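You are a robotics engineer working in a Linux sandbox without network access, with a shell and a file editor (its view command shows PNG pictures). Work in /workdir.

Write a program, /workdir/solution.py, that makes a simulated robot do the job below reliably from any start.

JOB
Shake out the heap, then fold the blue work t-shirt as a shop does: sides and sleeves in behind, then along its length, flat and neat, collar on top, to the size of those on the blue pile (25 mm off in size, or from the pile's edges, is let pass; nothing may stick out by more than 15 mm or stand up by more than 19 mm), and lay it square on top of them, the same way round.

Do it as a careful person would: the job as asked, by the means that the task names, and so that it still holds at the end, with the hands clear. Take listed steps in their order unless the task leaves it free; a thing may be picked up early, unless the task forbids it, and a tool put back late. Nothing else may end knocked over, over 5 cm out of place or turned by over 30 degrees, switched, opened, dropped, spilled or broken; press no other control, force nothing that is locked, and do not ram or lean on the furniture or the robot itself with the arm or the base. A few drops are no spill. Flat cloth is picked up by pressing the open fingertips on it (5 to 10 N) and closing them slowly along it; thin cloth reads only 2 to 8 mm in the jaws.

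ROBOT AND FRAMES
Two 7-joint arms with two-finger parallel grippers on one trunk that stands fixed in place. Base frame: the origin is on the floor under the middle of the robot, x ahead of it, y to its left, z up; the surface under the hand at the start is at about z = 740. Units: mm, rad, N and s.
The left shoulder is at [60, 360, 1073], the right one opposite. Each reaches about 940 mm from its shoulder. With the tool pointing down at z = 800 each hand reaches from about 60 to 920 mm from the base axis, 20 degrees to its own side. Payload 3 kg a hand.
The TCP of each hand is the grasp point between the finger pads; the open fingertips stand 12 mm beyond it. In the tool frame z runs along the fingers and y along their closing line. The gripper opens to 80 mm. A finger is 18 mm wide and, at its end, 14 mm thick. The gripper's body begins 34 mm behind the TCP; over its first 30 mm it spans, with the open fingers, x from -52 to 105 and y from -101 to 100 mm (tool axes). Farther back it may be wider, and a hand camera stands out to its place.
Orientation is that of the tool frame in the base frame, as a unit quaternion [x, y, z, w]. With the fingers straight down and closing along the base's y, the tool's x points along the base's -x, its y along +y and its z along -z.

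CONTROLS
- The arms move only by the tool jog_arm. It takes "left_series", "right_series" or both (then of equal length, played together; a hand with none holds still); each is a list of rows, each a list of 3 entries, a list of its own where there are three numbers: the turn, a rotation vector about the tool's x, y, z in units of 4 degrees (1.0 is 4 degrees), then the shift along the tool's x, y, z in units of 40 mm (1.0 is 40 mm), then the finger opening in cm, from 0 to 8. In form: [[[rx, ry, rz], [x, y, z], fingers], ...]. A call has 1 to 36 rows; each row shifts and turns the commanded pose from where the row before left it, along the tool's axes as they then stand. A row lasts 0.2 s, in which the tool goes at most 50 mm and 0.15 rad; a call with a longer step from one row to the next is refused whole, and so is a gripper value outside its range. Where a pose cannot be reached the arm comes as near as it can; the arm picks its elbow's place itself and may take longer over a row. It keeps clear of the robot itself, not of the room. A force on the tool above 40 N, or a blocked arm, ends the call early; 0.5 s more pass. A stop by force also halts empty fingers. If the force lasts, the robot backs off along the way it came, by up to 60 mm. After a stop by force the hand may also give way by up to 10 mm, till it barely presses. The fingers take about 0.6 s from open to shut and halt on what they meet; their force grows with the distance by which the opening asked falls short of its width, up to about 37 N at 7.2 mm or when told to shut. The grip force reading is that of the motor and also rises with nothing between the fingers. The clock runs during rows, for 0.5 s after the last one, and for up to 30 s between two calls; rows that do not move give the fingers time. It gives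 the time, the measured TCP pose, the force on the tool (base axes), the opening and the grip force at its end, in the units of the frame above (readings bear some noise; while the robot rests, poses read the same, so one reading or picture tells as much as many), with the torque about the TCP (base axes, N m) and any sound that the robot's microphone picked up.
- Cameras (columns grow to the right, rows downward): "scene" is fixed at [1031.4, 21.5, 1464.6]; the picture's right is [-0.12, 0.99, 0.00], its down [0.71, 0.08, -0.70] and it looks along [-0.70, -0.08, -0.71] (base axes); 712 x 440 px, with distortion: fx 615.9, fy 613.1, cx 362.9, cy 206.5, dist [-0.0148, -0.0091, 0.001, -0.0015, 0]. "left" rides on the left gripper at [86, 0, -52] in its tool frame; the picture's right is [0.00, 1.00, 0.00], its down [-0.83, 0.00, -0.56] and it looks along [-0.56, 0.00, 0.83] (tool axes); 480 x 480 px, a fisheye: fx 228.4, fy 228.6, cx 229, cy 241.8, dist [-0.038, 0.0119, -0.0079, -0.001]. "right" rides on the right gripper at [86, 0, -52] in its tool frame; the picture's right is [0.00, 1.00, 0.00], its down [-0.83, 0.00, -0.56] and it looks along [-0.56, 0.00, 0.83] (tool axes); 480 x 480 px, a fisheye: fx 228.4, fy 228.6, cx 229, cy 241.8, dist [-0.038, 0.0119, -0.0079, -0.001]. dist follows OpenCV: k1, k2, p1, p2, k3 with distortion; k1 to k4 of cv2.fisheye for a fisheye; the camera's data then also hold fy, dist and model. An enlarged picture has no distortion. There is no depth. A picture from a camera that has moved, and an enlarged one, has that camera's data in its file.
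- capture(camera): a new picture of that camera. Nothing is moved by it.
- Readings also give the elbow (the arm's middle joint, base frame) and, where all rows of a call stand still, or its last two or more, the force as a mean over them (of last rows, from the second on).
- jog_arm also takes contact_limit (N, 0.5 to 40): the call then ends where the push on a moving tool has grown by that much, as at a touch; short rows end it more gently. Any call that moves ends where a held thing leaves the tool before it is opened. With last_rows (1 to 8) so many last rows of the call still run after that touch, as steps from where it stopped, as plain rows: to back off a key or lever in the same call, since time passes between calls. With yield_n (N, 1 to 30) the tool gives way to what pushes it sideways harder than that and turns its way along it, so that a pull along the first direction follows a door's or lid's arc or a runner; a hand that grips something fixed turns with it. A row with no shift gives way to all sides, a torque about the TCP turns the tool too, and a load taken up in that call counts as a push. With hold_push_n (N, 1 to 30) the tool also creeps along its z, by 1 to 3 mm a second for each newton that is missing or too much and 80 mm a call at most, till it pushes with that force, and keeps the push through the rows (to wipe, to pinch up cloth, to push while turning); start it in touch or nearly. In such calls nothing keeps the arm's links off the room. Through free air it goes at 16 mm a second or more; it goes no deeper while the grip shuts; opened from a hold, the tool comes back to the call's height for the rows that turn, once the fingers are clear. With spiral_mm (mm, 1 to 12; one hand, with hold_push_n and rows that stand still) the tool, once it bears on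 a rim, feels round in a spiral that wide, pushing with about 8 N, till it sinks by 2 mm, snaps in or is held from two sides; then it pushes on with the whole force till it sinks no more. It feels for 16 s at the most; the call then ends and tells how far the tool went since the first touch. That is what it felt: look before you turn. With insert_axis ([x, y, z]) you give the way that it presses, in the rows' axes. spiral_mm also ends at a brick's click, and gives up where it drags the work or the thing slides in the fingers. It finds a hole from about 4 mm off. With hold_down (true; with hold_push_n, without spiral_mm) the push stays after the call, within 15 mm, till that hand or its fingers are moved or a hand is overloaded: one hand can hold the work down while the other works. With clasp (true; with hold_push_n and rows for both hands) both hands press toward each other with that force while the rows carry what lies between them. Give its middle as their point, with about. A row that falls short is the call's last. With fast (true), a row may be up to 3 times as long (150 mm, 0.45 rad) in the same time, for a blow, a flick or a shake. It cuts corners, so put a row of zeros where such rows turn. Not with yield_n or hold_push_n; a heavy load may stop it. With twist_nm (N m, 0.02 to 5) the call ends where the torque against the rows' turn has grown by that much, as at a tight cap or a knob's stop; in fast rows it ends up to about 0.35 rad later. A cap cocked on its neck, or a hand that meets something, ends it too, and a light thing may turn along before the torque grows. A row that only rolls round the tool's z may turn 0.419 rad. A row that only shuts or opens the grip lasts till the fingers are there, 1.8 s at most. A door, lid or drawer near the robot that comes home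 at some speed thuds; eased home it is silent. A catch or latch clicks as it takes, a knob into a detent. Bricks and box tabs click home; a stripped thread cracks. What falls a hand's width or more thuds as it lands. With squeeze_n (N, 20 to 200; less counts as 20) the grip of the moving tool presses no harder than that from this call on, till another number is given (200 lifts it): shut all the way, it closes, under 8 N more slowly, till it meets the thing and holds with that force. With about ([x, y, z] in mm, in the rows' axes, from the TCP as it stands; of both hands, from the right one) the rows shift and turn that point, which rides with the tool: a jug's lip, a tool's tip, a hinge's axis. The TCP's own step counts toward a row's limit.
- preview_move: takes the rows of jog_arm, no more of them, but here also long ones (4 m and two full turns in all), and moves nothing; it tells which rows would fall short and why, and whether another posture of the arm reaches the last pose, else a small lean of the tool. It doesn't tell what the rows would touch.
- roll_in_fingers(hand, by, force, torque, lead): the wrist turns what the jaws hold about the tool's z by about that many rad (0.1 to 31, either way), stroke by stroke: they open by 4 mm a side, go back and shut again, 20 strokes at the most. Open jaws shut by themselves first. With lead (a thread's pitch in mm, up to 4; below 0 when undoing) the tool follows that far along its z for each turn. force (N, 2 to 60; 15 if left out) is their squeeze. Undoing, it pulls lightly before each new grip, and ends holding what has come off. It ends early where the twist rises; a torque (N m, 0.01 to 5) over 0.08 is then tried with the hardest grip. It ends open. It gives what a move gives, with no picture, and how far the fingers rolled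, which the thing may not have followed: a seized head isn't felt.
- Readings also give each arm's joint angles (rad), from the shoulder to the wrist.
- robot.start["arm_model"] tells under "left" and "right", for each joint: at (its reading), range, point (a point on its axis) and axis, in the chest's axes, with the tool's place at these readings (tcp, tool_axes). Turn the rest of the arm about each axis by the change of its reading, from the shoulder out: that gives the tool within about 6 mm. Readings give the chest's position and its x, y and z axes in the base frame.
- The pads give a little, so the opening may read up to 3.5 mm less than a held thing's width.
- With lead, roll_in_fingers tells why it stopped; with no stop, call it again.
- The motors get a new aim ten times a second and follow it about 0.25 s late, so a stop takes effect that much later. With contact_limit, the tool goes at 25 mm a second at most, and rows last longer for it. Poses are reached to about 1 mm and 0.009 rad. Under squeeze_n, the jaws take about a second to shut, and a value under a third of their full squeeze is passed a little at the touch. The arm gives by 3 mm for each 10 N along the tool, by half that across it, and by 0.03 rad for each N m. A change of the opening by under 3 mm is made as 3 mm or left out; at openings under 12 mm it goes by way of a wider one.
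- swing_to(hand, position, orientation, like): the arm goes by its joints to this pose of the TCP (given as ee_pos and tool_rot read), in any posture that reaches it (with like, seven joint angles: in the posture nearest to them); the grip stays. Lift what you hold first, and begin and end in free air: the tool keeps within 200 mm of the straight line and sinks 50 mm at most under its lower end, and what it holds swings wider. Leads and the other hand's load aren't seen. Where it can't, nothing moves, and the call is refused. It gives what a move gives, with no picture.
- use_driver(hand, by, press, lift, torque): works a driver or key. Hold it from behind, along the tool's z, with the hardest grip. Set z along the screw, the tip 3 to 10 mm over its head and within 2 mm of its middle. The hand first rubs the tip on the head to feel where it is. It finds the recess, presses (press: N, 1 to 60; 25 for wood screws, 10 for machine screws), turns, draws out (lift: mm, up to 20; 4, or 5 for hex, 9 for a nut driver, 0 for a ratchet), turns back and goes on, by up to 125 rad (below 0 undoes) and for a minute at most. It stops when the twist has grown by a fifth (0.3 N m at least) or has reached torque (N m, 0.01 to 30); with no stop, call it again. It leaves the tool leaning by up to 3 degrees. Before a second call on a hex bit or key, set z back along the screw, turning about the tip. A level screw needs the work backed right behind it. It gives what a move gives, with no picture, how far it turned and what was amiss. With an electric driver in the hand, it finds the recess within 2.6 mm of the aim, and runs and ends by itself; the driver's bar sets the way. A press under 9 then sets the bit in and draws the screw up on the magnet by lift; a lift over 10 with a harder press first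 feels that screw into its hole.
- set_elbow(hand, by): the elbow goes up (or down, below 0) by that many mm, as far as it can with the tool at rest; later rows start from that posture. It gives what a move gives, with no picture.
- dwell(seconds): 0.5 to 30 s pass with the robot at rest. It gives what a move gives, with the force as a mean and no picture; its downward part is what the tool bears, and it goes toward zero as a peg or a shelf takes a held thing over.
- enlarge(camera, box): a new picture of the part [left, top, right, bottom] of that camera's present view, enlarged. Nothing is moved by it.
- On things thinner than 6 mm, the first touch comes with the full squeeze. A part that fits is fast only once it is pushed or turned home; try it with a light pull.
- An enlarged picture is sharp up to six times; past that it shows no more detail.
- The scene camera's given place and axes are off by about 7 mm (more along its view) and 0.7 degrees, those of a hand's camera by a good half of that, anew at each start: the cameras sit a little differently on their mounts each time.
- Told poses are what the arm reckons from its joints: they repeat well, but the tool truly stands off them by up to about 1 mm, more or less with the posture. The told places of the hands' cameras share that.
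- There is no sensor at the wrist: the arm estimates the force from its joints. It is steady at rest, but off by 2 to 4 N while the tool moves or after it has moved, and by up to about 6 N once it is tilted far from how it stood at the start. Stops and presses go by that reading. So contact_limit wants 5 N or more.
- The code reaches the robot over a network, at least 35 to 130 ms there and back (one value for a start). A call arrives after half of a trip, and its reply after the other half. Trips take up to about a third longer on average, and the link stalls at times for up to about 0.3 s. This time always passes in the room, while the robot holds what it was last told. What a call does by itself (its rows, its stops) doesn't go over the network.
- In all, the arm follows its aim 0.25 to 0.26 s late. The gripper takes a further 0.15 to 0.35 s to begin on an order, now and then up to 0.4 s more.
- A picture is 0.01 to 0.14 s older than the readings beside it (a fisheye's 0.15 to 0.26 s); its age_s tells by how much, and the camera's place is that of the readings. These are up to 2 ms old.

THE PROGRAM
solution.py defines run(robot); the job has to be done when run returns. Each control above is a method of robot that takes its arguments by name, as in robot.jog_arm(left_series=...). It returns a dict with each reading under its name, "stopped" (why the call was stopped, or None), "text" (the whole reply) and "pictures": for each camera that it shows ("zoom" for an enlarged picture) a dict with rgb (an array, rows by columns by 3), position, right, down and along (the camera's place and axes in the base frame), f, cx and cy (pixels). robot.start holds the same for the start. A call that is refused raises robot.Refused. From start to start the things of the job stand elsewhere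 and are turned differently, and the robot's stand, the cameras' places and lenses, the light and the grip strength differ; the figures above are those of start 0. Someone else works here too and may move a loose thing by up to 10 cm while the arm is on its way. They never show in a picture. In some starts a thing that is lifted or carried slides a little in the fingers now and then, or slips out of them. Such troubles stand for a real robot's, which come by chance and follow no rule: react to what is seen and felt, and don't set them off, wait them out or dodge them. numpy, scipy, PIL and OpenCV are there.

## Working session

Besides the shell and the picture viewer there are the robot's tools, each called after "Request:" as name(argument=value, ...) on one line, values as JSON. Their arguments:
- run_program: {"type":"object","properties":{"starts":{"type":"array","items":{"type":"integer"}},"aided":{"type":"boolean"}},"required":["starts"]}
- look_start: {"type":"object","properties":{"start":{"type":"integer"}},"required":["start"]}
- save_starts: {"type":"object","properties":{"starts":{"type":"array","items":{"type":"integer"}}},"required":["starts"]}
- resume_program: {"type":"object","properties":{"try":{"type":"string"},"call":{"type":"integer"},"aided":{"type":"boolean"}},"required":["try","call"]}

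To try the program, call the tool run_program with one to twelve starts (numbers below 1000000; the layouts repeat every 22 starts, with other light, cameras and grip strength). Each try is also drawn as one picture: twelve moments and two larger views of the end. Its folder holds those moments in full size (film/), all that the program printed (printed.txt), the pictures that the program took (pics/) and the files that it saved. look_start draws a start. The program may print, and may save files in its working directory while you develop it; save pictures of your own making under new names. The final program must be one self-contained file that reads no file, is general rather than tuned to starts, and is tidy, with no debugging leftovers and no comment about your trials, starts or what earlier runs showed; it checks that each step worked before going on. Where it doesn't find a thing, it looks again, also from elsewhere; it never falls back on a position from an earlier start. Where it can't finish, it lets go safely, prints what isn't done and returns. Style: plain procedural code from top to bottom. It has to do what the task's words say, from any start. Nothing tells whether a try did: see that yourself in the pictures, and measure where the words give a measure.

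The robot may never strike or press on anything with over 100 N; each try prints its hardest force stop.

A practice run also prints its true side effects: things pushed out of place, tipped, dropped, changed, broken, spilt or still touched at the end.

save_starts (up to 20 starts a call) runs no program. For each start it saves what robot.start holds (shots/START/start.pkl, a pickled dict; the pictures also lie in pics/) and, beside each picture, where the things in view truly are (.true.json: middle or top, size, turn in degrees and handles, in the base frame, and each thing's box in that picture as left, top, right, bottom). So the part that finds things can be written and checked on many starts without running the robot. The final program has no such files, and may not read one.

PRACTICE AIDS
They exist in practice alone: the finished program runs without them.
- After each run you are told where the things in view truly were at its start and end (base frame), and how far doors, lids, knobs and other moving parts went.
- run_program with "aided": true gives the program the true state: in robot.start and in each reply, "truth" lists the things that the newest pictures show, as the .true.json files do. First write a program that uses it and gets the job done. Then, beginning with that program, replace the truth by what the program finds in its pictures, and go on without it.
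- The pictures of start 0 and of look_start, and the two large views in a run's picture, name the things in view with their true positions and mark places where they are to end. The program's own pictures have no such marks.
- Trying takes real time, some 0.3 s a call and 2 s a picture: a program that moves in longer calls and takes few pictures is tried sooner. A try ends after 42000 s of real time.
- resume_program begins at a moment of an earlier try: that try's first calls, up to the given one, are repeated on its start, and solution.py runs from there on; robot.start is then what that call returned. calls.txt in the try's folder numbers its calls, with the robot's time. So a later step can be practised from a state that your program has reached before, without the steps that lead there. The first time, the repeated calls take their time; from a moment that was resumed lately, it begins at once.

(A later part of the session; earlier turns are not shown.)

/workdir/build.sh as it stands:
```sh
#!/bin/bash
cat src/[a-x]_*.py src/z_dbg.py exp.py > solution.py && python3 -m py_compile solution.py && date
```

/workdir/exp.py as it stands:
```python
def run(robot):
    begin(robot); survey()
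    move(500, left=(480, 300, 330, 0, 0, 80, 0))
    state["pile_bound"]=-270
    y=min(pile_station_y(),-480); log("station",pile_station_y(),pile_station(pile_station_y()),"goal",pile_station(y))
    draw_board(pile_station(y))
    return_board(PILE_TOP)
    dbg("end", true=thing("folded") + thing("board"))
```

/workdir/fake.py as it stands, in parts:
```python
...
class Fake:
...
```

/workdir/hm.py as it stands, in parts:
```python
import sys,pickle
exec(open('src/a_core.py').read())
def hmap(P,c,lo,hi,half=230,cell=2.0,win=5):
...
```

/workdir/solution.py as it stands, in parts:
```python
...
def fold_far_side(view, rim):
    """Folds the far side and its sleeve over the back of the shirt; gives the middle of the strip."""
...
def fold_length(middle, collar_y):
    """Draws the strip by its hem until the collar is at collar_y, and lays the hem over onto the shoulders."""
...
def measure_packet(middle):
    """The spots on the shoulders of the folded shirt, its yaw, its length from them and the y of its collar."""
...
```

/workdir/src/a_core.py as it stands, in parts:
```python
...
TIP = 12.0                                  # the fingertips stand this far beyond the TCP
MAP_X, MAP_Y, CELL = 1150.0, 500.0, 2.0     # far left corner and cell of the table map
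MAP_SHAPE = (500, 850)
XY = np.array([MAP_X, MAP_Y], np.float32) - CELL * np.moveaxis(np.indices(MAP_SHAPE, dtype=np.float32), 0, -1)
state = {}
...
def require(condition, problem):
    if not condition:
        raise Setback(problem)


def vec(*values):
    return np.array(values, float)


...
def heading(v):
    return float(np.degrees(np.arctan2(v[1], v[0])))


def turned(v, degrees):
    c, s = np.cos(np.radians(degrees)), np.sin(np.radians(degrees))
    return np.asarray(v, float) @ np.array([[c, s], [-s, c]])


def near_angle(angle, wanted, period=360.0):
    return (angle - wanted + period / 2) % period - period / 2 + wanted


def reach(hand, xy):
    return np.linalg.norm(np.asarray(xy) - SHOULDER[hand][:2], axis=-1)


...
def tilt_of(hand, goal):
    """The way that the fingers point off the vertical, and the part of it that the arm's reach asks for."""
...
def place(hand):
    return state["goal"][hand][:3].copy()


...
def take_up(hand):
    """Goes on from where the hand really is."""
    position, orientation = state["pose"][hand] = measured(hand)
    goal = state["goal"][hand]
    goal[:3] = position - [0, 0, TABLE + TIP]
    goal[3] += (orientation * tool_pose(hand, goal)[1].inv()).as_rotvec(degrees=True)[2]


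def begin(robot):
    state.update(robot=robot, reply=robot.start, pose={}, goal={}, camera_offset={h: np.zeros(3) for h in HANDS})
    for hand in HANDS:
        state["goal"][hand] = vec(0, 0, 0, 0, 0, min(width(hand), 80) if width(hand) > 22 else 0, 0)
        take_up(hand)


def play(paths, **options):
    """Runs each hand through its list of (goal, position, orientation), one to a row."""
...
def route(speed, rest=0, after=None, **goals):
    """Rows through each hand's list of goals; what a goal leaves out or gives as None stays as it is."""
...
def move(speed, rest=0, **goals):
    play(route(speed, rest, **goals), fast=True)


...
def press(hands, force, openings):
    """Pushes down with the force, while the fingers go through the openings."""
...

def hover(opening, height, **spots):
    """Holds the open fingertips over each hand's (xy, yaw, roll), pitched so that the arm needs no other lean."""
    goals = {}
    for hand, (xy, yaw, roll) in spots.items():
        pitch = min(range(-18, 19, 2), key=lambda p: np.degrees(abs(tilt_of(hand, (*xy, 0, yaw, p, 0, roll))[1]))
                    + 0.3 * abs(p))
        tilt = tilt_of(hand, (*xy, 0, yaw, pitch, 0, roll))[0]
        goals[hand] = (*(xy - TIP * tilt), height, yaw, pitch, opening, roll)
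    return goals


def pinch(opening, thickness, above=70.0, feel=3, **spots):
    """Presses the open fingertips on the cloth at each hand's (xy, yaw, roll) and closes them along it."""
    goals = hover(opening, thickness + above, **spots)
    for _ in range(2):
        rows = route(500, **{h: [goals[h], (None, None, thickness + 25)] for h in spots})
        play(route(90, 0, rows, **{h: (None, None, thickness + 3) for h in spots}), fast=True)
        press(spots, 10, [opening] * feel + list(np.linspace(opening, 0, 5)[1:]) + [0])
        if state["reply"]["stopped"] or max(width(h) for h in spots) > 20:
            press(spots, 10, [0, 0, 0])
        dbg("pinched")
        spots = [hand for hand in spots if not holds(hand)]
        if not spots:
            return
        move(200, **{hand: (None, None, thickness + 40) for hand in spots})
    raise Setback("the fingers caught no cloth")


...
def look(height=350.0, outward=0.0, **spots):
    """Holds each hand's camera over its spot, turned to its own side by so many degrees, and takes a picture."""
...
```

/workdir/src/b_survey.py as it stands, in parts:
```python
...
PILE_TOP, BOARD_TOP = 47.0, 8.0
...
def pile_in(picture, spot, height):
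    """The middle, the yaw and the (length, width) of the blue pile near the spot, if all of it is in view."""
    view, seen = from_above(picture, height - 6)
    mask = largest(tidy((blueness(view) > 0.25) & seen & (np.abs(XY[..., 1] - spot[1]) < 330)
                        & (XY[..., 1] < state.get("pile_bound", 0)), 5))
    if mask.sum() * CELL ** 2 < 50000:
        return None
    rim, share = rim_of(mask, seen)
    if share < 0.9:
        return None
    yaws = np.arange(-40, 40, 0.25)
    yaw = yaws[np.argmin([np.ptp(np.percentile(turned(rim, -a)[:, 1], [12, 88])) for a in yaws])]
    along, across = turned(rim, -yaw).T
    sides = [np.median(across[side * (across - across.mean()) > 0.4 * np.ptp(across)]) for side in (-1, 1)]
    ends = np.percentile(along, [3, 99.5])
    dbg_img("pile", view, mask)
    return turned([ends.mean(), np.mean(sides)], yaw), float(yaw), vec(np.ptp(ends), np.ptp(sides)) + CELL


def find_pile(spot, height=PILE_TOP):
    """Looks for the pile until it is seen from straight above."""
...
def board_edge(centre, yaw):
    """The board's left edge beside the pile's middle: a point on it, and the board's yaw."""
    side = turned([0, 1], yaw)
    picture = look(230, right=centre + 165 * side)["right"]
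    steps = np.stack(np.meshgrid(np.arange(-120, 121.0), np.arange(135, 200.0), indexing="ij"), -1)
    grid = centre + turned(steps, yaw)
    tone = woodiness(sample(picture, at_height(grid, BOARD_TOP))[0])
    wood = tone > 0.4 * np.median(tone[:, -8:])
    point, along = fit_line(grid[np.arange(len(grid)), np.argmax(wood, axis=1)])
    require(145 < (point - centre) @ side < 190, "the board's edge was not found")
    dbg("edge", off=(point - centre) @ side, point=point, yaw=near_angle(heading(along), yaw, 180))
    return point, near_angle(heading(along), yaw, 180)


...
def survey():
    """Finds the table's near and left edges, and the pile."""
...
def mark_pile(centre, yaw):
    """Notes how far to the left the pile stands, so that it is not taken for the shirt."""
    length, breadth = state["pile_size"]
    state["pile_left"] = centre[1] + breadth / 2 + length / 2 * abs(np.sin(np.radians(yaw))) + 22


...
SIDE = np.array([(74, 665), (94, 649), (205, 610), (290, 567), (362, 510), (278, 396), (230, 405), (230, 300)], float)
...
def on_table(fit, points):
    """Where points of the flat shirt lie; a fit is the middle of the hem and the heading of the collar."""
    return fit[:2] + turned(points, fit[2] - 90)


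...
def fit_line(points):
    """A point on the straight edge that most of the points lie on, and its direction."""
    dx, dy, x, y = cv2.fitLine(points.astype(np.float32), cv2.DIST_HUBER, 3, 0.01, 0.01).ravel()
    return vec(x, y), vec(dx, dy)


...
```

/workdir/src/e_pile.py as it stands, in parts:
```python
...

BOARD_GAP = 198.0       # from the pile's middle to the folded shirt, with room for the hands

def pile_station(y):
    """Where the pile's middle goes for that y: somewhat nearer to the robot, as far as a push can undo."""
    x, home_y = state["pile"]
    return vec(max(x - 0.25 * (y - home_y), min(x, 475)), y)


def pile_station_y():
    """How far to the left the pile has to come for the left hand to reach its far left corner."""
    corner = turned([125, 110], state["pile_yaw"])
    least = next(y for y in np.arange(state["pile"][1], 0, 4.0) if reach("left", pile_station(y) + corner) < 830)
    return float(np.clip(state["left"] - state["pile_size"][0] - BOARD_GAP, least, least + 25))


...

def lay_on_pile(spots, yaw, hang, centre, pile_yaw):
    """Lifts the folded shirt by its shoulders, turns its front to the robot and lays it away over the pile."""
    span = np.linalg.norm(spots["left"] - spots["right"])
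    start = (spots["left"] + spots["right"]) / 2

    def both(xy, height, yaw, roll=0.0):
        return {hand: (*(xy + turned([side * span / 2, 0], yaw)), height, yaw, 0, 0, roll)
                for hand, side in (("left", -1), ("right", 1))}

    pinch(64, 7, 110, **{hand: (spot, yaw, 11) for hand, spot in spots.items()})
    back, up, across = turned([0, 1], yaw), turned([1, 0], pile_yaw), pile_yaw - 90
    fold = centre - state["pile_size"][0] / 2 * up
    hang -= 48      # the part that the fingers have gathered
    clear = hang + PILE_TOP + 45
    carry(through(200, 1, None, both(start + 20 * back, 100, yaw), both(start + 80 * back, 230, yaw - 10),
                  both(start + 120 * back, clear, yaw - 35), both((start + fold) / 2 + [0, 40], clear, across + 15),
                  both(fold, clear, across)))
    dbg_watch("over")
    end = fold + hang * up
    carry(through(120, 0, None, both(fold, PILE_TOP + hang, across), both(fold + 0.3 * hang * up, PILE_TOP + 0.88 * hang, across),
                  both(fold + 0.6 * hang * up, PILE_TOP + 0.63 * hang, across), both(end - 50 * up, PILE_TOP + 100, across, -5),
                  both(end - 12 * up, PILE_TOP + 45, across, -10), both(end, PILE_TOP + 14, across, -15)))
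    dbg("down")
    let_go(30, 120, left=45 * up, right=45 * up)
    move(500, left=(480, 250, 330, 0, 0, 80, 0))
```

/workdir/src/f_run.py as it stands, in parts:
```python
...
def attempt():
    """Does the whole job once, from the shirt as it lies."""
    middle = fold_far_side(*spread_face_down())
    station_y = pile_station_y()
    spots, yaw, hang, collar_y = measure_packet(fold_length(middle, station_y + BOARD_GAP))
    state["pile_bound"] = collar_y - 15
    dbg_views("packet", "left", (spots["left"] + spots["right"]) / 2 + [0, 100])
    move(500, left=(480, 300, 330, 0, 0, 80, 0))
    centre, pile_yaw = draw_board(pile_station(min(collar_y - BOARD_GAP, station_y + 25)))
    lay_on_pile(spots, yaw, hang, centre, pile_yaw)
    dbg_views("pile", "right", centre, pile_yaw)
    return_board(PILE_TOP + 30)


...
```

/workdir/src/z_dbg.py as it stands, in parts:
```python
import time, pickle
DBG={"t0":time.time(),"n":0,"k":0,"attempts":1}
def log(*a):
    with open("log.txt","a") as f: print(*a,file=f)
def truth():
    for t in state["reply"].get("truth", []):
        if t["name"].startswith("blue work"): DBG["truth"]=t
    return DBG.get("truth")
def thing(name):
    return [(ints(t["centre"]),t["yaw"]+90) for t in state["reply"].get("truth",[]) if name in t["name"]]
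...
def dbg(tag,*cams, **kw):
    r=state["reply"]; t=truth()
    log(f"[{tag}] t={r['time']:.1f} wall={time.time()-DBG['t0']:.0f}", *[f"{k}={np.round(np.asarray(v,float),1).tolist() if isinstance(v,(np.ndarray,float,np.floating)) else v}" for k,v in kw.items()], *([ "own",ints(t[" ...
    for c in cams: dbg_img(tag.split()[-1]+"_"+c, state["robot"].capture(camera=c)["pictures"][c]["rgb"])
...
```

```bash
cd /workdir && python3 - <<'E'
s=open('src/a_core.py').read()
a=s.index('def hover('); b=s.index('def pinch(')
s=s[:a]+'''def pitched(hand, goal, limit):
    """The goal, pitched by up to so many degrees where that spares the arm a lean across the fingers."""
    goals = [(*goal[:4], pitch, *goal[5:]) for pitch in range(-limit, limit + 1, 2)]
    return min(goals, key=lambda g: np.degrees(abs(tilt_of(hand, g)[1])) + 0.3 * abs(g[4]))


def hover(opening, height, **spots):
    """The goals that hold the open fingertips over each hand's (xy, yaw, roll)."""
    goals = {h: pitched(h, (*xy, 0, yaw, 0, opening, roll), 18) for h, (xy, yaw, roll) in spots.items()}
    return {h: (*(goal[:2] - TIP * tilt_of(h, goal)[0]), height, *goal[3:]) for h, goal in goals.items()}


'''+s[b:]
open('src/a_core.py','w').write(s)

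s=open('src/b_survey.py').read()
a=s.index('    yaws = np.arange(-40, 40, 0.25)'); b=s.index('    ends = np.percentile(along')
s=s[:a]+'''    yaw = near_angle(cv2.minAreaRect(rim.astype(np.float32))[2], 0, 90)
    along, across = turned(rim - rim.mean(0), -yaw).T
    edges = [(np.abs(along) < 0.36 * np.ptp(along)) & (side * across > 0.4 * np.ptp(across)) for side in (-1, 1)]
    if min(edge.sum() for edge in edges) < 20:
        return None
    yaw = np.mean([near_angle(heading(fit_line(rim[edge])[1]), yaw, 180) for edge in edges])
    along, across = turned(rim, -yaw).T
    sides = [np.percentile(across[edge], share) for edge, share in zip(edges, (15, 85))]
'''+s[b:]
s=s.replace('ends = np.percentile(along, [3, 99.5])','ends = np.percentile(along, [1, 99.8])')
s=s.replace('''    dbg("edge", off=(point - centre) @ side, point=point, yaw=near_angle(heading(along), yaw, 180))
    return point, near_angle(heading(along), yaw, 180)''','''    dbg("edge", off=(point - centre) @ side, point=point, yaw=near_angle(heading(along), yaw, 180))
    return (point - centre) @ side, near_angle(heading(along), yaw, 180)''')
s=s.replace('''"""The board's left edge beside the pile's middle: a point on it, and the board's yaw."""''','''"""How far the board's left edge is from the pile's middle, and the board's yaw."""''')
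s=s.replace("require(145 < (point - centre) @ side < 190","require(135 < (point - centre) @ side < 195")
s=s.replace("np.arange(135, 200.0)","np.arange(125, 210.0)")
open('src/b_survey.py','w').write(s)

s=open('src/e_pile.py').read()
a=s.index('BOARD_GAP ='); b=s.index('def lay_on_pile')
s=s[:a]+'''def pile_station(collar_y):
    """The middle and yaw that bring the pile beside a folded shirt with its collar there.

    A pushed board slides square to its edge, so it stands on an arc that leads back to its place."""
    home, home_yaw, breadth = state["pile"], state["pile_yaw"], state["pile_size"][1]
    y = collar_y - breadth / 2 - 60
    for _ in range(3):
        bearing = np.clip(np.degrees(np.arctan2(home[0] - 495, y - home[1])), home_yaw - 8, home_yaw + 13)
        yaw = bearing + np.clip(bearing - home_yaw, -4, 4)
        x = home[0] - (y - home[1]) * np.tan(np.radians(bearing))
        corners = vec(-70, breadth + 20) + max(state["near"], 300) - x
        y = collar_y - breadth / 2 - 60 - np.max(corners * np.tan(np.radians(yaw)))
    return vec(x, y), float(yaw)


def collar_station():
    """Where the folded shirt's collar has to lie for the left hand to reach over the pile beside it."""
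    last = min(state["left"] + 60 - state["pile_size"][0], -100)
    for collar_y in np.arange(min(-180, last), last, 5):
        centre, yaw = pile_station(collar_y)
        if reach("left", centre + turned([125, 110], yaw)) < 815:
            return collar_y
    return last


def find_board(height):
    """The pile's middle, its yaw, the distance to the board's left edge and the board's yaw."""
    centre, yaw, _ = find_pile(state.get("board_at", state["pile"]), height)
    state["board_at"] = centre
    mark_pile(centre, yaw)
    return centre, yaw, *board_edge(centre, yaw)


def draw_board(collar_y):
    """Presses two fingertips on the board's left margin and draws it, stroke by stroke, up to the shirt."""
    centre, yaw, edge, board_yaw = find_board(PILE_TOP)
    state.update(pile=centre, pile_yaw=board_yaw)
    goal, goal_yaw = pile_station(collar_y)
    dbg("station", goal=goal, yaw=goal_yaw)
    for _ in range(6):
        strokes = np.ceil(np.linalg.norm(goal - centre) / 190)
        next_centre, next_yaw = centre + (goal - centre) / strokes, board_yaw + (goal_yaw - board_yaw) / strokes
        rows = route(500, right=[(*(centre + turned([0, edge - 6], board_yaw)), 130, board_yaw - 90, 0, 80, 0),
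                                 (None, None, 35)])
        play(route(80, 0, rows, right=(None, None, BOARD_TOP + 2)), fast=True)
        press(["right"], DBG["force"], [80] * 3)
        state["board_at"] = next_centre
        play(route(DBG["speed"], 1, right=(*(next_centre + turned([0, edge - 3], next_yaw)), None, next_yaw - 90)))
        take_up("right")
        move(300, right=(None, None, 150))
        centre, yaw, edge, board_yaw = find_board(PILE_TOP)
        if np.linalg.norm(centre - goal) < 15:
            break
    require(np.linalg.norm(centre - goal) < 40, "the board does not follow the hand")
    return centre, (yaw + board_yaw) / 2


def return_board(height):
    """Pushes the board by its left edge along an arc to where it stood."""
    home = state["pile"]
    for _ in range(3):
        centre, _, edge, yaw = find_board(height)
        distance = (centre - home) @ turned([0, 1], yaw)
        if distance < 15:
            break
        bend = np.clip(2 * (heading(centre - home) - 90 - yaw), -distance / 16, distance / 16)
        path = [(*(centre + turned([0, -share * distance], yaw + share * bend / 2)
                   + turned([0, edge + 8], yaw + share * bend)), 3, yaw + share * bend - 90)
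                for share in np.linspace(0, 1, 5)]
        back = turned([0, 20], yaw)
        rows = route(500, right=[(*(path[0][:2] + back), 170, yaw - 90, 17, 80, 0), (None, None, 70)])
        play(route(120, 0, rows, right=[(None, None, 15), (None, None, 3)]), fast=True)
        state["board_at"] = home
        play(route(150, 1, right=path))
        move(300, right=[tuple(path[-1][:2] + back), (None, None, 190)])
    dbg("returned", off=centre - home, turn=yaw - state["pile_yaw"])
    require(np.linalg.norm(centre - home) < 45, "the board is not back in its place")
    del state["board_at"]


'''+s[b:]
s=s.replace('''        return {hand: (*(xy + turned([side * span / 2, 0], yaw)), height, yaw, 0, 0, roll)
''','''        return {hand: pitched(hand, (*(xy + turned([side * span / 2, 0], yaw)), height, yaw, 0, 0, roll), 34)
''')
open('src/e_pile.py','w').write(s)

s=open('src/f_run.py').read()
s=s.replace('''    station_y = pile_station_y()
    spots, yaw, hang, collar_y = measure_packet(fold_length(middle, station_y + BOARD_GAP))''','''    spots, yaw, hang, collar_y = measure_packet(fold_length(middle, collar_station()))''')
s=s.replace('draw_board(pile_station(min(collar_y - BOARD_GAP, station_y + 25)))','draw_board(min(collar_y, -90))')
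open('src/f_run.py','w').write(s)
s=open('src/z_dbg.py').read()
s=s.replace('"attempts":1','"attempts":1,"force":22,"speed":120')
open('src/z_dbg.py','w').write(s)
E
cat > dry.py <<'E'
FULL=np.vstack([SIDE[:-1],[(230,0),(-230,0)],(SIDE[:-1]*[-1,1])[::-1]])
def synth(poly):
    m=np.zeros(MAP_SHAPE,np.uint8); cv2.fillPoly(m,[np.round(np.c_[(MAP_Y-poly[:,1])/CELL,(MAP_X-poly[:,0])/CELL]).astype(np.int32)],1)
    rim=max(cv2.findContours(m,cv2.RETR_EXTERNAL,cv2.CHAIN_APPROX_NONE)[0],key=len)[:,0]
    return np.zeros(MAP_SHAPE+(3,),np.uint8),m>0,XY[rim[:,1],rim[:,0]].astype(float)
def dry_late(first=True):
    G=globals(); cur={}
    G["shirt_in"]=lambda *a: synth(cur['p']); G["holds"]=lambda h:True
    real=G["pinch"]
    def pinch_(*a,**k):
        real(*a,**k)
        if "next" in cur: cur['p']=cur.pop("next")
    G["pinch"]=pinch_
    near,left=state["near"],state["left"]; end=max(near+25,320); y=min(left-45,(left+state["pile_left"]+640)/2)
    P=FULL.copy(); P[:,1]*=678/665; P[:,0]=np.minimum(P[:,0],138)
    cur['p']=on_table(vec(end-20+138,y+15,-90),P)
    view,_,rim=synth(cur['p'])
    look(left=vec(end+250,y-140),right=vec(end+250,y-480))
    mid=fold_far_side(view,rim)
    P[:,0]=np.maximum(P[:,0],-138); cur['p']=on_table(vec(end-20+138,y+15,-90),P)
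    cy=collar_station(); cur["next"]=on_table(vec(end-20+138,cy+678,-90),P)
    mid=fold_length(mid,cy)
    P[:,1]=np.maximum(P[:,1],678-353); cur['p']=on_table(vec(end-20+138,cy+678,-90),P)
    spots,yaw,hang,cy=measure_packet(mid); state["pile_bound"]=cy-15
    move(500, left=(480, 300, 330, 0, 0, 80, 0))
    centre,pile_yaw=draw_board(min(cy,-90))
    lay_on_pile(spots,yaw,hang,centre,pile_yaw)
    return_board(PILE_TOP)
E
cat dry.py > exp.py; cat >> exp.py <<'E'
def run(robot):
    begin(robot); survey()
    c=truth()["centre"]
    move(500,left=(400,520,330,0,0),right=[(c[0]-30,c[1]-230,200,90,0,80),(None,None,8)])
    move(300,right=[(c[0]-40,min(state["left"]+60,290),8),(None,None,300)])
    move(500,right=(500,-300,330,0)); robot.dwell(seconds=1)
    try: dry_late()
    except Setback as e: log("!! SETBACK",e)
    dbg("end", true=thing("folded") + thing("board"))
E
./build.sh && cat > t5.py <<'E'
import os,sys; exec(open('solution.py').read()); from fake import Fake
os.makedirs('/tmp/x',exist_ok=True); os.chdir('/tmp/x')
dbg_keep=lambda *a:None; dbg_img=lambda *a,**k:None; dbg_watch=lambda *a:None
for near,left,pile,yaw in ((384,174,(617,-716),6),(344,80,(547,-864),0),(242,236,(462,-665),0),(380,274,(622,-616),-8),(334,126,(570,-753),1),(246,176,(470,-777),-5)):
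    begin(Fake()); state.update(near=near,left=left,pile=vec(*pile),pile_yaw=yaw,pile_size=vec(350,274)); mark_pile(state['pile'],yaw)
    cy=collar_station(); c,t=pile_station(cy); print('==',near,left,pile,'collar',cy,'overhang',cy+350-left,np.round(c),round(t),'reach',round(reach('left',c+turned([125,110],t))),'near hand',np.round(c+turned([-175,110],t)))
    def draw_board(y): 
        look(right=c); return c,t
    return_board=lambda h:None
    p0=pinch; dry_late(); pinch=p0
E
python3 t5.py
```

```text
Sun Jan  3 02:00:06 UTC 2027
== 384 174 (617, -716) collar -145.0 overhang 31.0 [ 512. -412.] 23 reach 814 near hand [ 308. -379.]
  CLOSE t=16.0 91 [416. 130. 760.] [640. 130. 760.]
  CLOSE t=20.6 148 [ 416.  241. 1136.] [ 640.  241. 1136.]
  CLOSE t=22.7 148 [416.  86. 942.] [640.  86. 942.]
  CLOSE t=34.9 144 [420. -99. 762.] [636. -97. 762.]
  CLOSE t=37.0 147 [420. -99. 762.] [636. -97. 762.]
  CLOSE t=43.1 142 [ 309. -381. 1123.] [ 393. -580. 1123.]
== 344 80 (547, -864) collar -210.0 overhang 60.0 [ 495. -435.] 11 reach 853 near hand [ 302. -360.]
  CLOSE t=16.4 91 [376.   8. 760.] [600.   8. 760.]
  CLOSE t=21.0 149 [ 376.  230. 1082.] [ 600.  230. 1082.]
  CLOSE t=35.3 137 [ 380. -163.  762.] [ 596. -165.  762.]
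  CLOSE t=37.4 147 [ 380. -163.  762.] [ 596. -165.  762.]
  CLOSE t=43.3 140 [ 303. -362. 1125.] [ 344. -574. 1125.]
== 242 236 (462, -665) collar -100 overhang 14 [ 495. -343.] -10 reach 844 near hand [ 341. -205.]
  CLOSE t=15.6 91 [326. 186. 760.] [550. 186. 760.]
  CLOSE t=20.2 145 [ 326.  316. 1106.] [ 550.  316. 1106.]
  CLOSE t=22.3 149 [326. 130. 942.] [550. 130. 942.]
  swing right 0 0
  CLOSE t=37.5 135 [330. -55. 762.] [546. -53. 762.]
  CLOSE t=39.6 147 [330. -55. 762.] [546. -53. 762.]
  CLOSE t=45.3 127 [ 341. -207. 1123.] [ 304. -419. 1123.]
  CLOSE t=50.0 147 [ 616. -254.  813.] [ 579. -467.  813.]
== 380 274 (622, -616) collar -100 overhang -24 [ 595. -309.] 9 reach 839 near hand [ 405. -228.]
  CLOSE t=15.6 84 [412. 230. 760.] [631. 229. 760.]
  CLOSE t=17.7 141 [412. 230. 760.] [631. 229. 760.]
  CLOSE t=20.6 144 [ 412.  245. 1177.] [ 636.  245. 1177.]
  CLOSE t=22.9 148 [412. 130. 942.] [636. 130. 942.]
  CLOSE t=35.5 147 [416. -55. 762.] [632. -53. 762.]
  CLOSE t=37.6 147 [416. -55. 762.] [632. -53. 762.]
  CLOSE t=43.3 139 [ 405. -230. 1123.] [ 439. -444. 1123.]
  CLOSE t=48.0 147 [ 681. -187.  813.] [ 715. -400.  813.]
== 334 126 (570, -753) collar -165.0 overhang 59.0 [ 495. -400.] 16 reach 812 near hand [ 296. -343.]
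  CLOSE t=16.0 91 [364.  82. 760.] [588.  82. 760.]
  CLOSE t=20.6 148 [ 364.  275. 1082.] [ 588.  275. 1082.]
  swing right 0 0
  CLOSE t=37.5 142 [ 368. -117.  762.] [ 584. -119.  762.]
  CLOSE t=39.6 147 [ 368. -117.  762.] [ 584. -119.  762.]
  CLOSE t=45.5 142 [ 297. -345. 1123.] [ 357. -552. 1123.]
  CLOSE t=50.2 147 [ 565. -268.  813.] [ 625. -475.  813.]
== 246 176 (470, -777) collar -130.0 overhang 44.0 [ 495. -334.] -1 reach 813 near hand [ 323. -219.]
  CLOSE t=15.8 91 [326. 108. 760.] [550. 108. 760.]
  CLOSE t=20.4 149 [ 326.  310. 1082.] [ 550.  310. 1082.]
  swing right 0 0
  CLOSE t=37.5 135 [330. -83. 762.] [546. -85. 762.]
  CLOSE t=39.6 147 [330. -83. 762.] [546. -85. 762.]
  CLOSE t=45.1 133 [ 323. -221. 1125.] [ 317. -437. 1125.]
  CLOSE t=49.8 147 [ 604. -228.  813.] [ 598. -444.  813.]
```

```bash
cd /workdir && ls && ls src && wc -l src/*.py exp.py && cat build.sh && cat src/a_core.py
```

```text
__pycache__
build.sh
dry.py
exp.py
exp009.py
exp011.py
fake.py
geo.py
grid.py
hm.py
kin.py
lib0.py
m.png
m2.png
montage.py
old
pics
runs
shots
solution.py
src
start0
t1.py
t2.py
t3.py
t4.py
t5.py
xh.py
a_core.py
b_survey.py
c_unfold.py
d_fold.py
e_pile.py
f_run.py
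z_dbg.py
  355 src/a_core.py
  191 src/b_survey.py
  155 src/c_unfold.py
  119 src/d_fold.py
  109 src/e_pile.py
   46 src/f_run.py
   37 src/z_dbg.py
   37 exp.py
 1049 total
#!/bin/bash
cat src/[a-x]_*.py src/z_dbg.py exp.py > solution.py && python3 -m py_compile solution.py && date
"""Shakes out a heaped t-shirt, folds it as a shop does and lays it on the pile.

The shirt is opened by its ends, laid face down with its collar to the right, and folded on the table.
Only the right hand reaches the pile, so the board under the pile is drawn to where both hands can lay
the shirt on it, and is then pushed back to its place.
"""
import cv2
import numpy as np
from scipy import ndimage, optimize
from scipy.spatial.transform import Rotation

HANDS = ("left", "right")
SHOULDER = {"left": np.array([60.0, 360.0, 1073.0]), "right": np.array([60.0, -360.0, 1073.0])}
TABLE = 740.0
TIP = 12.0                                  # the fingertips stand this far beyond the TCP
MAP_X, MAP_Y, CELL = 1150.0, 500.0, 2.0     # far left corner and cell of the table map
MAP_SHAPE = (500, 850)
XY = np.array([MAP_X, MAP_Y], np.float32) - CELL * np.moveaxis(np.indices(MAP_SHAPE, dtype=np.float32), 0, -1)

state = {}


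class Setback(Exception):
    """A step did not work out."""


def require(condition, problem):
    if not condition:
        raise Setback(problem)


def vec(*values):
    return np.array(values, float)


def unit(v):
    return np.asarray(v, float) / np.linalg.norm(v)


def heading(v):
    return float(np.degrees(np.arctan2(v[1], v[0])))


def turned(v, degrees):
    c, s = np.cos(np.radians(degrees)), np.sin(np.radians(degrees))
    return np.asarray(v, float) @ np.array([[c, s], [-s, c]])


def near_angle(angle, wanted, period=360.0):
    return (angle - wanted + period / 2) % period - period / 2 + wanted


def reach(hand, xy):
    return np.linalg.norm(np.asarray(xy) - SHOULDER[hand][:2], axis=-1)


# ---------------------------------------------------------------- motion
# A hand's goal is (x, y, height of the fingertips over the table, yaw, pitch, opening, roll).
# At yaw 0 the camera is on the robot's side of the fingers and they close along y; a positive
# pitch points the fingers away from the camera, a positive roll to its left.

def tilt_of(hand, goal):
    """The way that the fingers point off the vertical, and the part of it that the arm's reach asks for."""
    x, y, height, yaw, pitch, _, roll = (*goal, 0, 0)[:7]
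    tilt = turned(np.radians([pitch, roll]), yaw)
    offset = vec(x, y, TABLE + TIP + height) - SHOULDER[hand]
    outward = unit(offset[:2])
    leans = np.radians(np.arange(-50, 100, 0.25))
    total = leans + tilt @ outward
    wrist = np.hypot(np.hypot(*offset[:2]) - 207 * np.sin(total) - 88 * np.cos(total),
                     offset[2] + 207 * np.cos(total) - 88 * np.sin(total))
    lean = leans[np.argmin(np.abs(leans) + 0.1 * np.abs(wrist - np.clip(wrist, 250, 695)))]
    return tilt + lean * outward, lean


def tool_pose(hand, goal):
    tilt = tilt_of(hand, goal)[0]
    upright = Rotation.from_euler("z", goal[3], degrees=True) * Rotation.from_quat([0, 1, 0, 0])
    return vec(goal[0], goal[1], TABLE + TIP + goal[2]), Rotation.from_rotvec([tilt[1], -tilt[0], 0]) * upright


def measured(hand):
    reply = state["reply"]
    return np.array(reply[hand + "_ee_pos"], float), Rotation.from_quat(reply[hand + "_tool_rot"])


def width(hand):
    return state["reply"][hand + "_grip_width"]


def place(hand):
    return state["goal"][hand][:3].copy()


def holds(hand):
    return state["goal"][hand][5] == 0 and width(hand) > 0.8


def take_up(hand):
    """Goes on from where the hand really is."""
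    position, orientation = state["pose"][hand] = measured(hand)
    goal = state["goal"][hand]
    goal[:3] = position - [0, 0, TABLE + TIP]
    goal[3] += (orientation * tool_pose(hand, goal)[1].inv()).as_rotvec(degrees=True)[2]


def begin(robot):
    state.update(robot=robot, reply=robot.start, pose={}, goal={}, camera_offset={h: np.zeros(3) for h in HANDS})
    for hand in HANDS:
        state["goal"][hand] = vec(0, 0, 0, 0, 0, min(width(hand), 80) if width(hand) > 22 else 0, 0)
        take_up(hand)


def play(paths, **options):
    """Runs each hand through its list of (goal, position, orientation), one to a row."""
    for first in range(0, len(next(iter(paths.values()))), 36):
        series = {}
        for hand, path in paths.items():
            rows = series[hand + "_series"] = []
            for goal, position, orientation in path[first:first + 36]:
                back = state["pose"][hand][1].inv()
                rows.append([((back * orientation).as_rotvec(degrees=True) / 4).tolist(),
                             (back.apply(position - state["pose"][hand][0]) / 40).tolist(),
                             float(np.clip(goal[5] / 10, 0, 8))])
                state["pose"][hand], state["goal"][hand] = (position, orientation), goal.copy()
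        try:
            state["reply"] = state["robot"].jog_arm(**series, **options)
            dbg_reply(paths)
            problem = state["reply"]["stopped"]
        except state["robot"].Refused as refusal:
            problem = f"a move was refused ({refusal})"
        for hand in paths:
            (position, orientation), (wanted, wanted_orientation) = measured(hand), state["pose"][hand]
            if np.linalg.norm(position - wanted) > 22 or (orientation.inv() * wanted_orientation).magnitude() > 0.15:
                problem = problem or f"the {hand} hand did not get to where it was sent"
        for hand in paths:
            if problem:
                take_up(hand)
            elif place(hand)[2] > 65:
                state["pose"][hand] = measured(hand)
        require(not problem, problem)


def leg(starts, ends, speed):
    """The rows that take the hands together from one goal to the next; the speed is in mm a second."""
    slip = {h: (starts[h][2] * tool_pose(h, starts[h][0])[1].inv()).as_rotvec() for h in ends}

    def at(hand, t):
        goal = starts[hand][0] + t * (ends[hand] - starts[hand][0])
        position, orientation = tool_pose(hand, goal)
        return goal, position, Rotation.from_rotvec((1 - t) * slip[hand]) * orientation

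    times = np.linspace(0, 1, 21)
    effort = np.full(20, 1e-6)
    for hand in ends:
        _, positions, orientations = zip(*(at(hand, t) for t in times))
        orientations = Rotation.concatenate(orientations)
        effort = np.maximum.reduce([effort, np.linalg.norm(np.diff(positions, axis=0), axis=1) / (0.2 * speed),
                                    (orientations[:-1].inv() * orientations[1:]).magnitude() / min(speed / 1000, 0.27)])
    total = np.r_[0, np.cumsum(effort)]
    count = max(1, int(np.ceil(total[-1] - 0.01)))
    return {h: [at(h, t) for t in np.interp(np.arange(1, count + 1) / count * total[-1], total, times)] for h in ends}


def route(speed, rest=0, after=None, **goals):
    """Rows through each hand's list of goals; what a goal leaves out or gives as None stays as it is."""
    goals = {h: g if isinstance(g, list) else [g] for h, g in goals.items()}
    paths = after or {h: [] for h in goals}
    for k in range(max(len(g) for g in goals.values())):
        starts = {h: paths[h][-1] if paths[h] else (state["goal"][h], *state["pose"][h]) for h in goals}
        ends = {}
        for hand, goal in goals.items():
            given = tuple(goal[min(k, len(goal) - 1)]) + (None,) * 7
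            ends[hand] = vec(*(old if new is None else new for old, new in zip(starts[hand][0], given)))
        for hand, rows in leg(starts, ends, speed).items():
            paths[hand] += rows
    return {h: path + path[-1:] * rest for h, path in paths.items()}


def through(speed, rest, after, *stations):
    """Rows through stations that each give a goal for both hands."""
    return route(speed, rest, after, **{h: [station[h] for station in stations] for h in HANDS})


def move(speed, rest=0, **goals):
    play(route(speed, rest, **goals), fast=True)


def carry(paths):
    """Plays the rows, and makes sure that no hand has lost its cloth on the way."""
    holding = [hand for hand in paths if state["goal"][hand][5] == 0]
    play(paths, fast=True)
    require(all(holds(hand) for hand in holding), "the shirt slipped from the fingers")


def press(hands, force, openings):
    """Pushes down with the force, while the fingers go through the openings."""
    rows = [[[0, 0, 0], [0, 0, 0], float(opening) / 10] for opening in openings]
    state["reply"] = state["robot"].jog_arm(**{hand + "_series": rows for hand in hands}, hold_push_n=force)
    dbg_reply({hand: [] for hand in hands})
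    for hand in hands:
        state["goal"][hand][5] = openings[-1]
        take_up(hand)


def pitched(hand, goal, limit):
    """The goal, pitched by up to so many degrees where that spares the arm a lean across the fingers."""
    goals = [(*goal[:4], pitch, *goal[5:]) for pitch in range(-limit, limit + 1, 2)]
    return min(goals, key=lambda g: np.degrees(abs(tilt_of(hand, g)[1])) + 0.3 * abs(g[4]))


def hover(opening, height, **spots):
    """The goals that hold the open fingertips over each hand's (xy, yaw, roll)."""
    goals = {h: pitched(h, (*xy, 0, yaw, 0, opening, roll), 18) for h, (xy, yaw, roll) in spots.items()}
    return {h: (*(goal[:2] - TIP * tilt_of(h, goal)[0]), height, *goal[3:]) for h, goal in goals.items()}


def pinch(opening, thickness, above=70.0, feel=3, **spots):
    """Presses the open fingertips on the cloth at each hand's (xy, yaw, roll) and closes them along it."""
    goals = hover(opening, thickness + above, **spots)
    for _ in range(2):
        rows = route(500, **{h: [goals[h], (None, None, thickness + 25)] for h in spots})
        play(route(90, 0, rows, **{h: (None, None, thickness + 3) for h in spots}), fast=True)
        press(spots, 10, [opening] * feel + list(np.linspace(opening, 0, 5)[1:]) + [0])
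        if state["reply"]["stopped"] or max(width(h) for h in spots) > 20:
            press(spots, 10, [0, 0, 0])
        dbg("pinched")
        spots = [hand for hand in spots if not holds(hand)]
        if not spots:
            return
        move(200, **{hand: (None, None, thickness + 40) for hand in spots})
    raise Setback("the fingers caught no cloth")


def let_go(opening=30.0, rise=90.0, **slides):
    """Opens the fingers a little and draws them off the cloth, first sideways and then up."""
    for _ in range(3):
        play({h: [(np.r_[state["goal"][h][:5], opening, state["goal"][h][6]], state["pose"][h][0] + [0, 0, lift],
                   state["pose"][h][1]) for lift in (0.6, 0, 0.6, 0)] for h in slides})
        if min(width(hand) for hand in slides) > opening - 8:
            break
    rows = route(150, **{h: place(h) + [*slide, 4] for h, slide in slides.items()})
    play(route(400, 0, rows, **{h: place(h) + [*slide, rise] for h, slide in slides.items()}), fast=True)


def untwist(hand, goal):
    """Swings a free hand to a goal if its arm has wound itself up about the shoulder."""
    angles = state["reply"][hand + "_joint angles"]
    if abs(angles[0] - angles[2]) < 2.0:
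        return
    position, orientation = tool_pose(hand, goal)
    mirror = -1 if hand == "left" else 1
    turn = mirror * np.radians(heading(position - SHOULDER[hand]))
    try:
        state["reply"] = state["robot"].swing_to(
            hand=hand, position=position.tolist(), orientation=orientation.as_quat().tolist(),
            like=[0.7 * turn, 0.3, 0.3 * turn, 1.8, 0.0, 1.0, float(turn - mirror * np.radians(goal[3]))])
    except state["robot"].Refused as refusal:
        dbg("swing refused " + str(refusal))
        return
    state["goal"][hand][[3, 4, 6]] = goal[3], goal[4], 0
    take_up(hand)
    dbg_reply({hand: []})


# ---------------------------------------------------------------- pictures

def capture(hand):
    """A picture of the hand's camera, with its place put right."""
    picture = dict(state["robot"].capture(camera=hand)["pictures"][hand])
    picture["position"] = np.array(picture["position"]) + measured(hand)[1].apply(state["camera_offset"][hand])
    return picture


def sample(picture, points):
    """A hand camera's colours at a grid of points, and which of them it sees clear of the fingers."""
    d = (np.asarray(points) - picture["position"]).astype(np.float32)
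    x, y, z = (d @ np.asarray(picture[axis], np.float32) for axis in ("right", "down", "along"))
    k = [float(c) for c in picture["dist"]]
    r = np.hypot(x, y) + 1e-6
    t = np.arctan2(r, z)
    t2 = t * t
    scale = t * (1 + t2 * (k[0] + t2 * (k[1] + t2 * (k[2] + t2 * k[3])))) / r
    u = picture["cx"] + picture["f"] * scale * x
    v = picture["cy"] + picture["fy"] * scale * y
    rows, columns = picture["rgb"].shape[:2]
    seen = (t < 1.0) & (u >= 0) & (v >= 0) & (u <= columns - 1) & (v <= rows - 1)
    seen &= y < z * np.where(np.abs(x) < 0.27 * z, 0.5, 0.25)
    rgb = cv2.remap(picture["rgb"], u.astype(np.float32), v.astype(np.float32), cv2.INTER_LINEAR)
    rgb[~seen] = 0
    return rgb, seen


def at_height(xy, height):
    return np.concatenate([xy, np.full(xy.shape[:-1] + (1,), TABLE + height, np.float32)], -1)


def from_above(picture, height):
    """The picture laid onto the plane that high over the table."""
    return sample(picture, at_height(XY, height))


def look(height=350.0, outward=0.0, **spots):
    """Holds each hand's camera over its spot, turned to its own side by so many degrees, and takes a picture."""
    yaws = {"left": -outward, "right": outward}
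    goals = {h: (*(np.maximum(xy, [320, -2000]) + turned([73, 0], yaws[h])), height, yaws[h], -12, 80, 0)
             for h, xy in spots.items()}
    for hand, goal in goals.items():
        untwist(hand, goal)
    move(500, rest=2, **goals)
    pictures = {hand: capture(hand) for hand in spots}
    dbg_keep(pictures)
    return pictures


def blueness(rgb):
    soft = cv2.GaussianBlur(rgb.astype(np.float32), (0, 0), 0.8)
    return (soft[..., 2] - soft[..., 0]) / (soft[..., 2] + soft[..., 0] + 12)


def tidy(mask, size=3):
    return ndimage.binary_fill_holes(cv2.morphologyEx(mask.astype(np.uint8), cv2.MORPH_OPEN, np.ones((size, size))))


def largest(mask):
    count, labels, stats, _ = cv2.connectedComponentsWithStats(mask.astype(np.uint8), connectivity=4)
    if count < 2:
        return np.zeros(mask.shape, bool)
    return labels == 1 + np.argmax(stats[1:, cv2.CC_STAT_AREA])


def rim_of(mask, seen):
    """The points of a patch's rim that are in plain view, and the share of the rim that they make up."""
    rim = max(cv2.findContours(mask.astype(np.uint8), cv2.RETR_EXTERNAL, cv2.CHAIN_APPROX_NONE)[0], key=len)[:, 0]
    plain = cv2.erode(seen.astype(np.uint8), np.ones((7, 7)))[rim[:, 1], rim[:, 0]] > 0
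    return XY[rim[plain, 1], rim[plain, 0]].astype(float), plain.mean()


def shirt_in(picture, height=4.0):
    """A view from above, the cells that show the shirt, and the points of its rim that are in plain view."""
    view, seen = from_above(picture, height)
    seen &= XY[..., 1] > state["pile_left"]
    mask = largest(tidy((blueness(view) > 0.15) & seen))
    require(mask.sum() > 400, "the shirt is not in view")
    rim = rim_of(mask, seen)[0]
    require(len(rim) > 30, "the shirt's rim is not in view")
    return view, mask, rim


def tip_of(points, scores, depth=45.0):
    """The end of a patch of cloth that scores best, and the way that it points."""
    end = points[np.argmax(scores)]
    end = points[(scores > scores.max() - 4) & (np.linalg.norm(points - end, axis=1) < depth)].mean(0)
    near = points[np.linalg.norm(points - end, axis=1) < depth]
    return end, unit(end - near.mean(0) + 1e-6)
```

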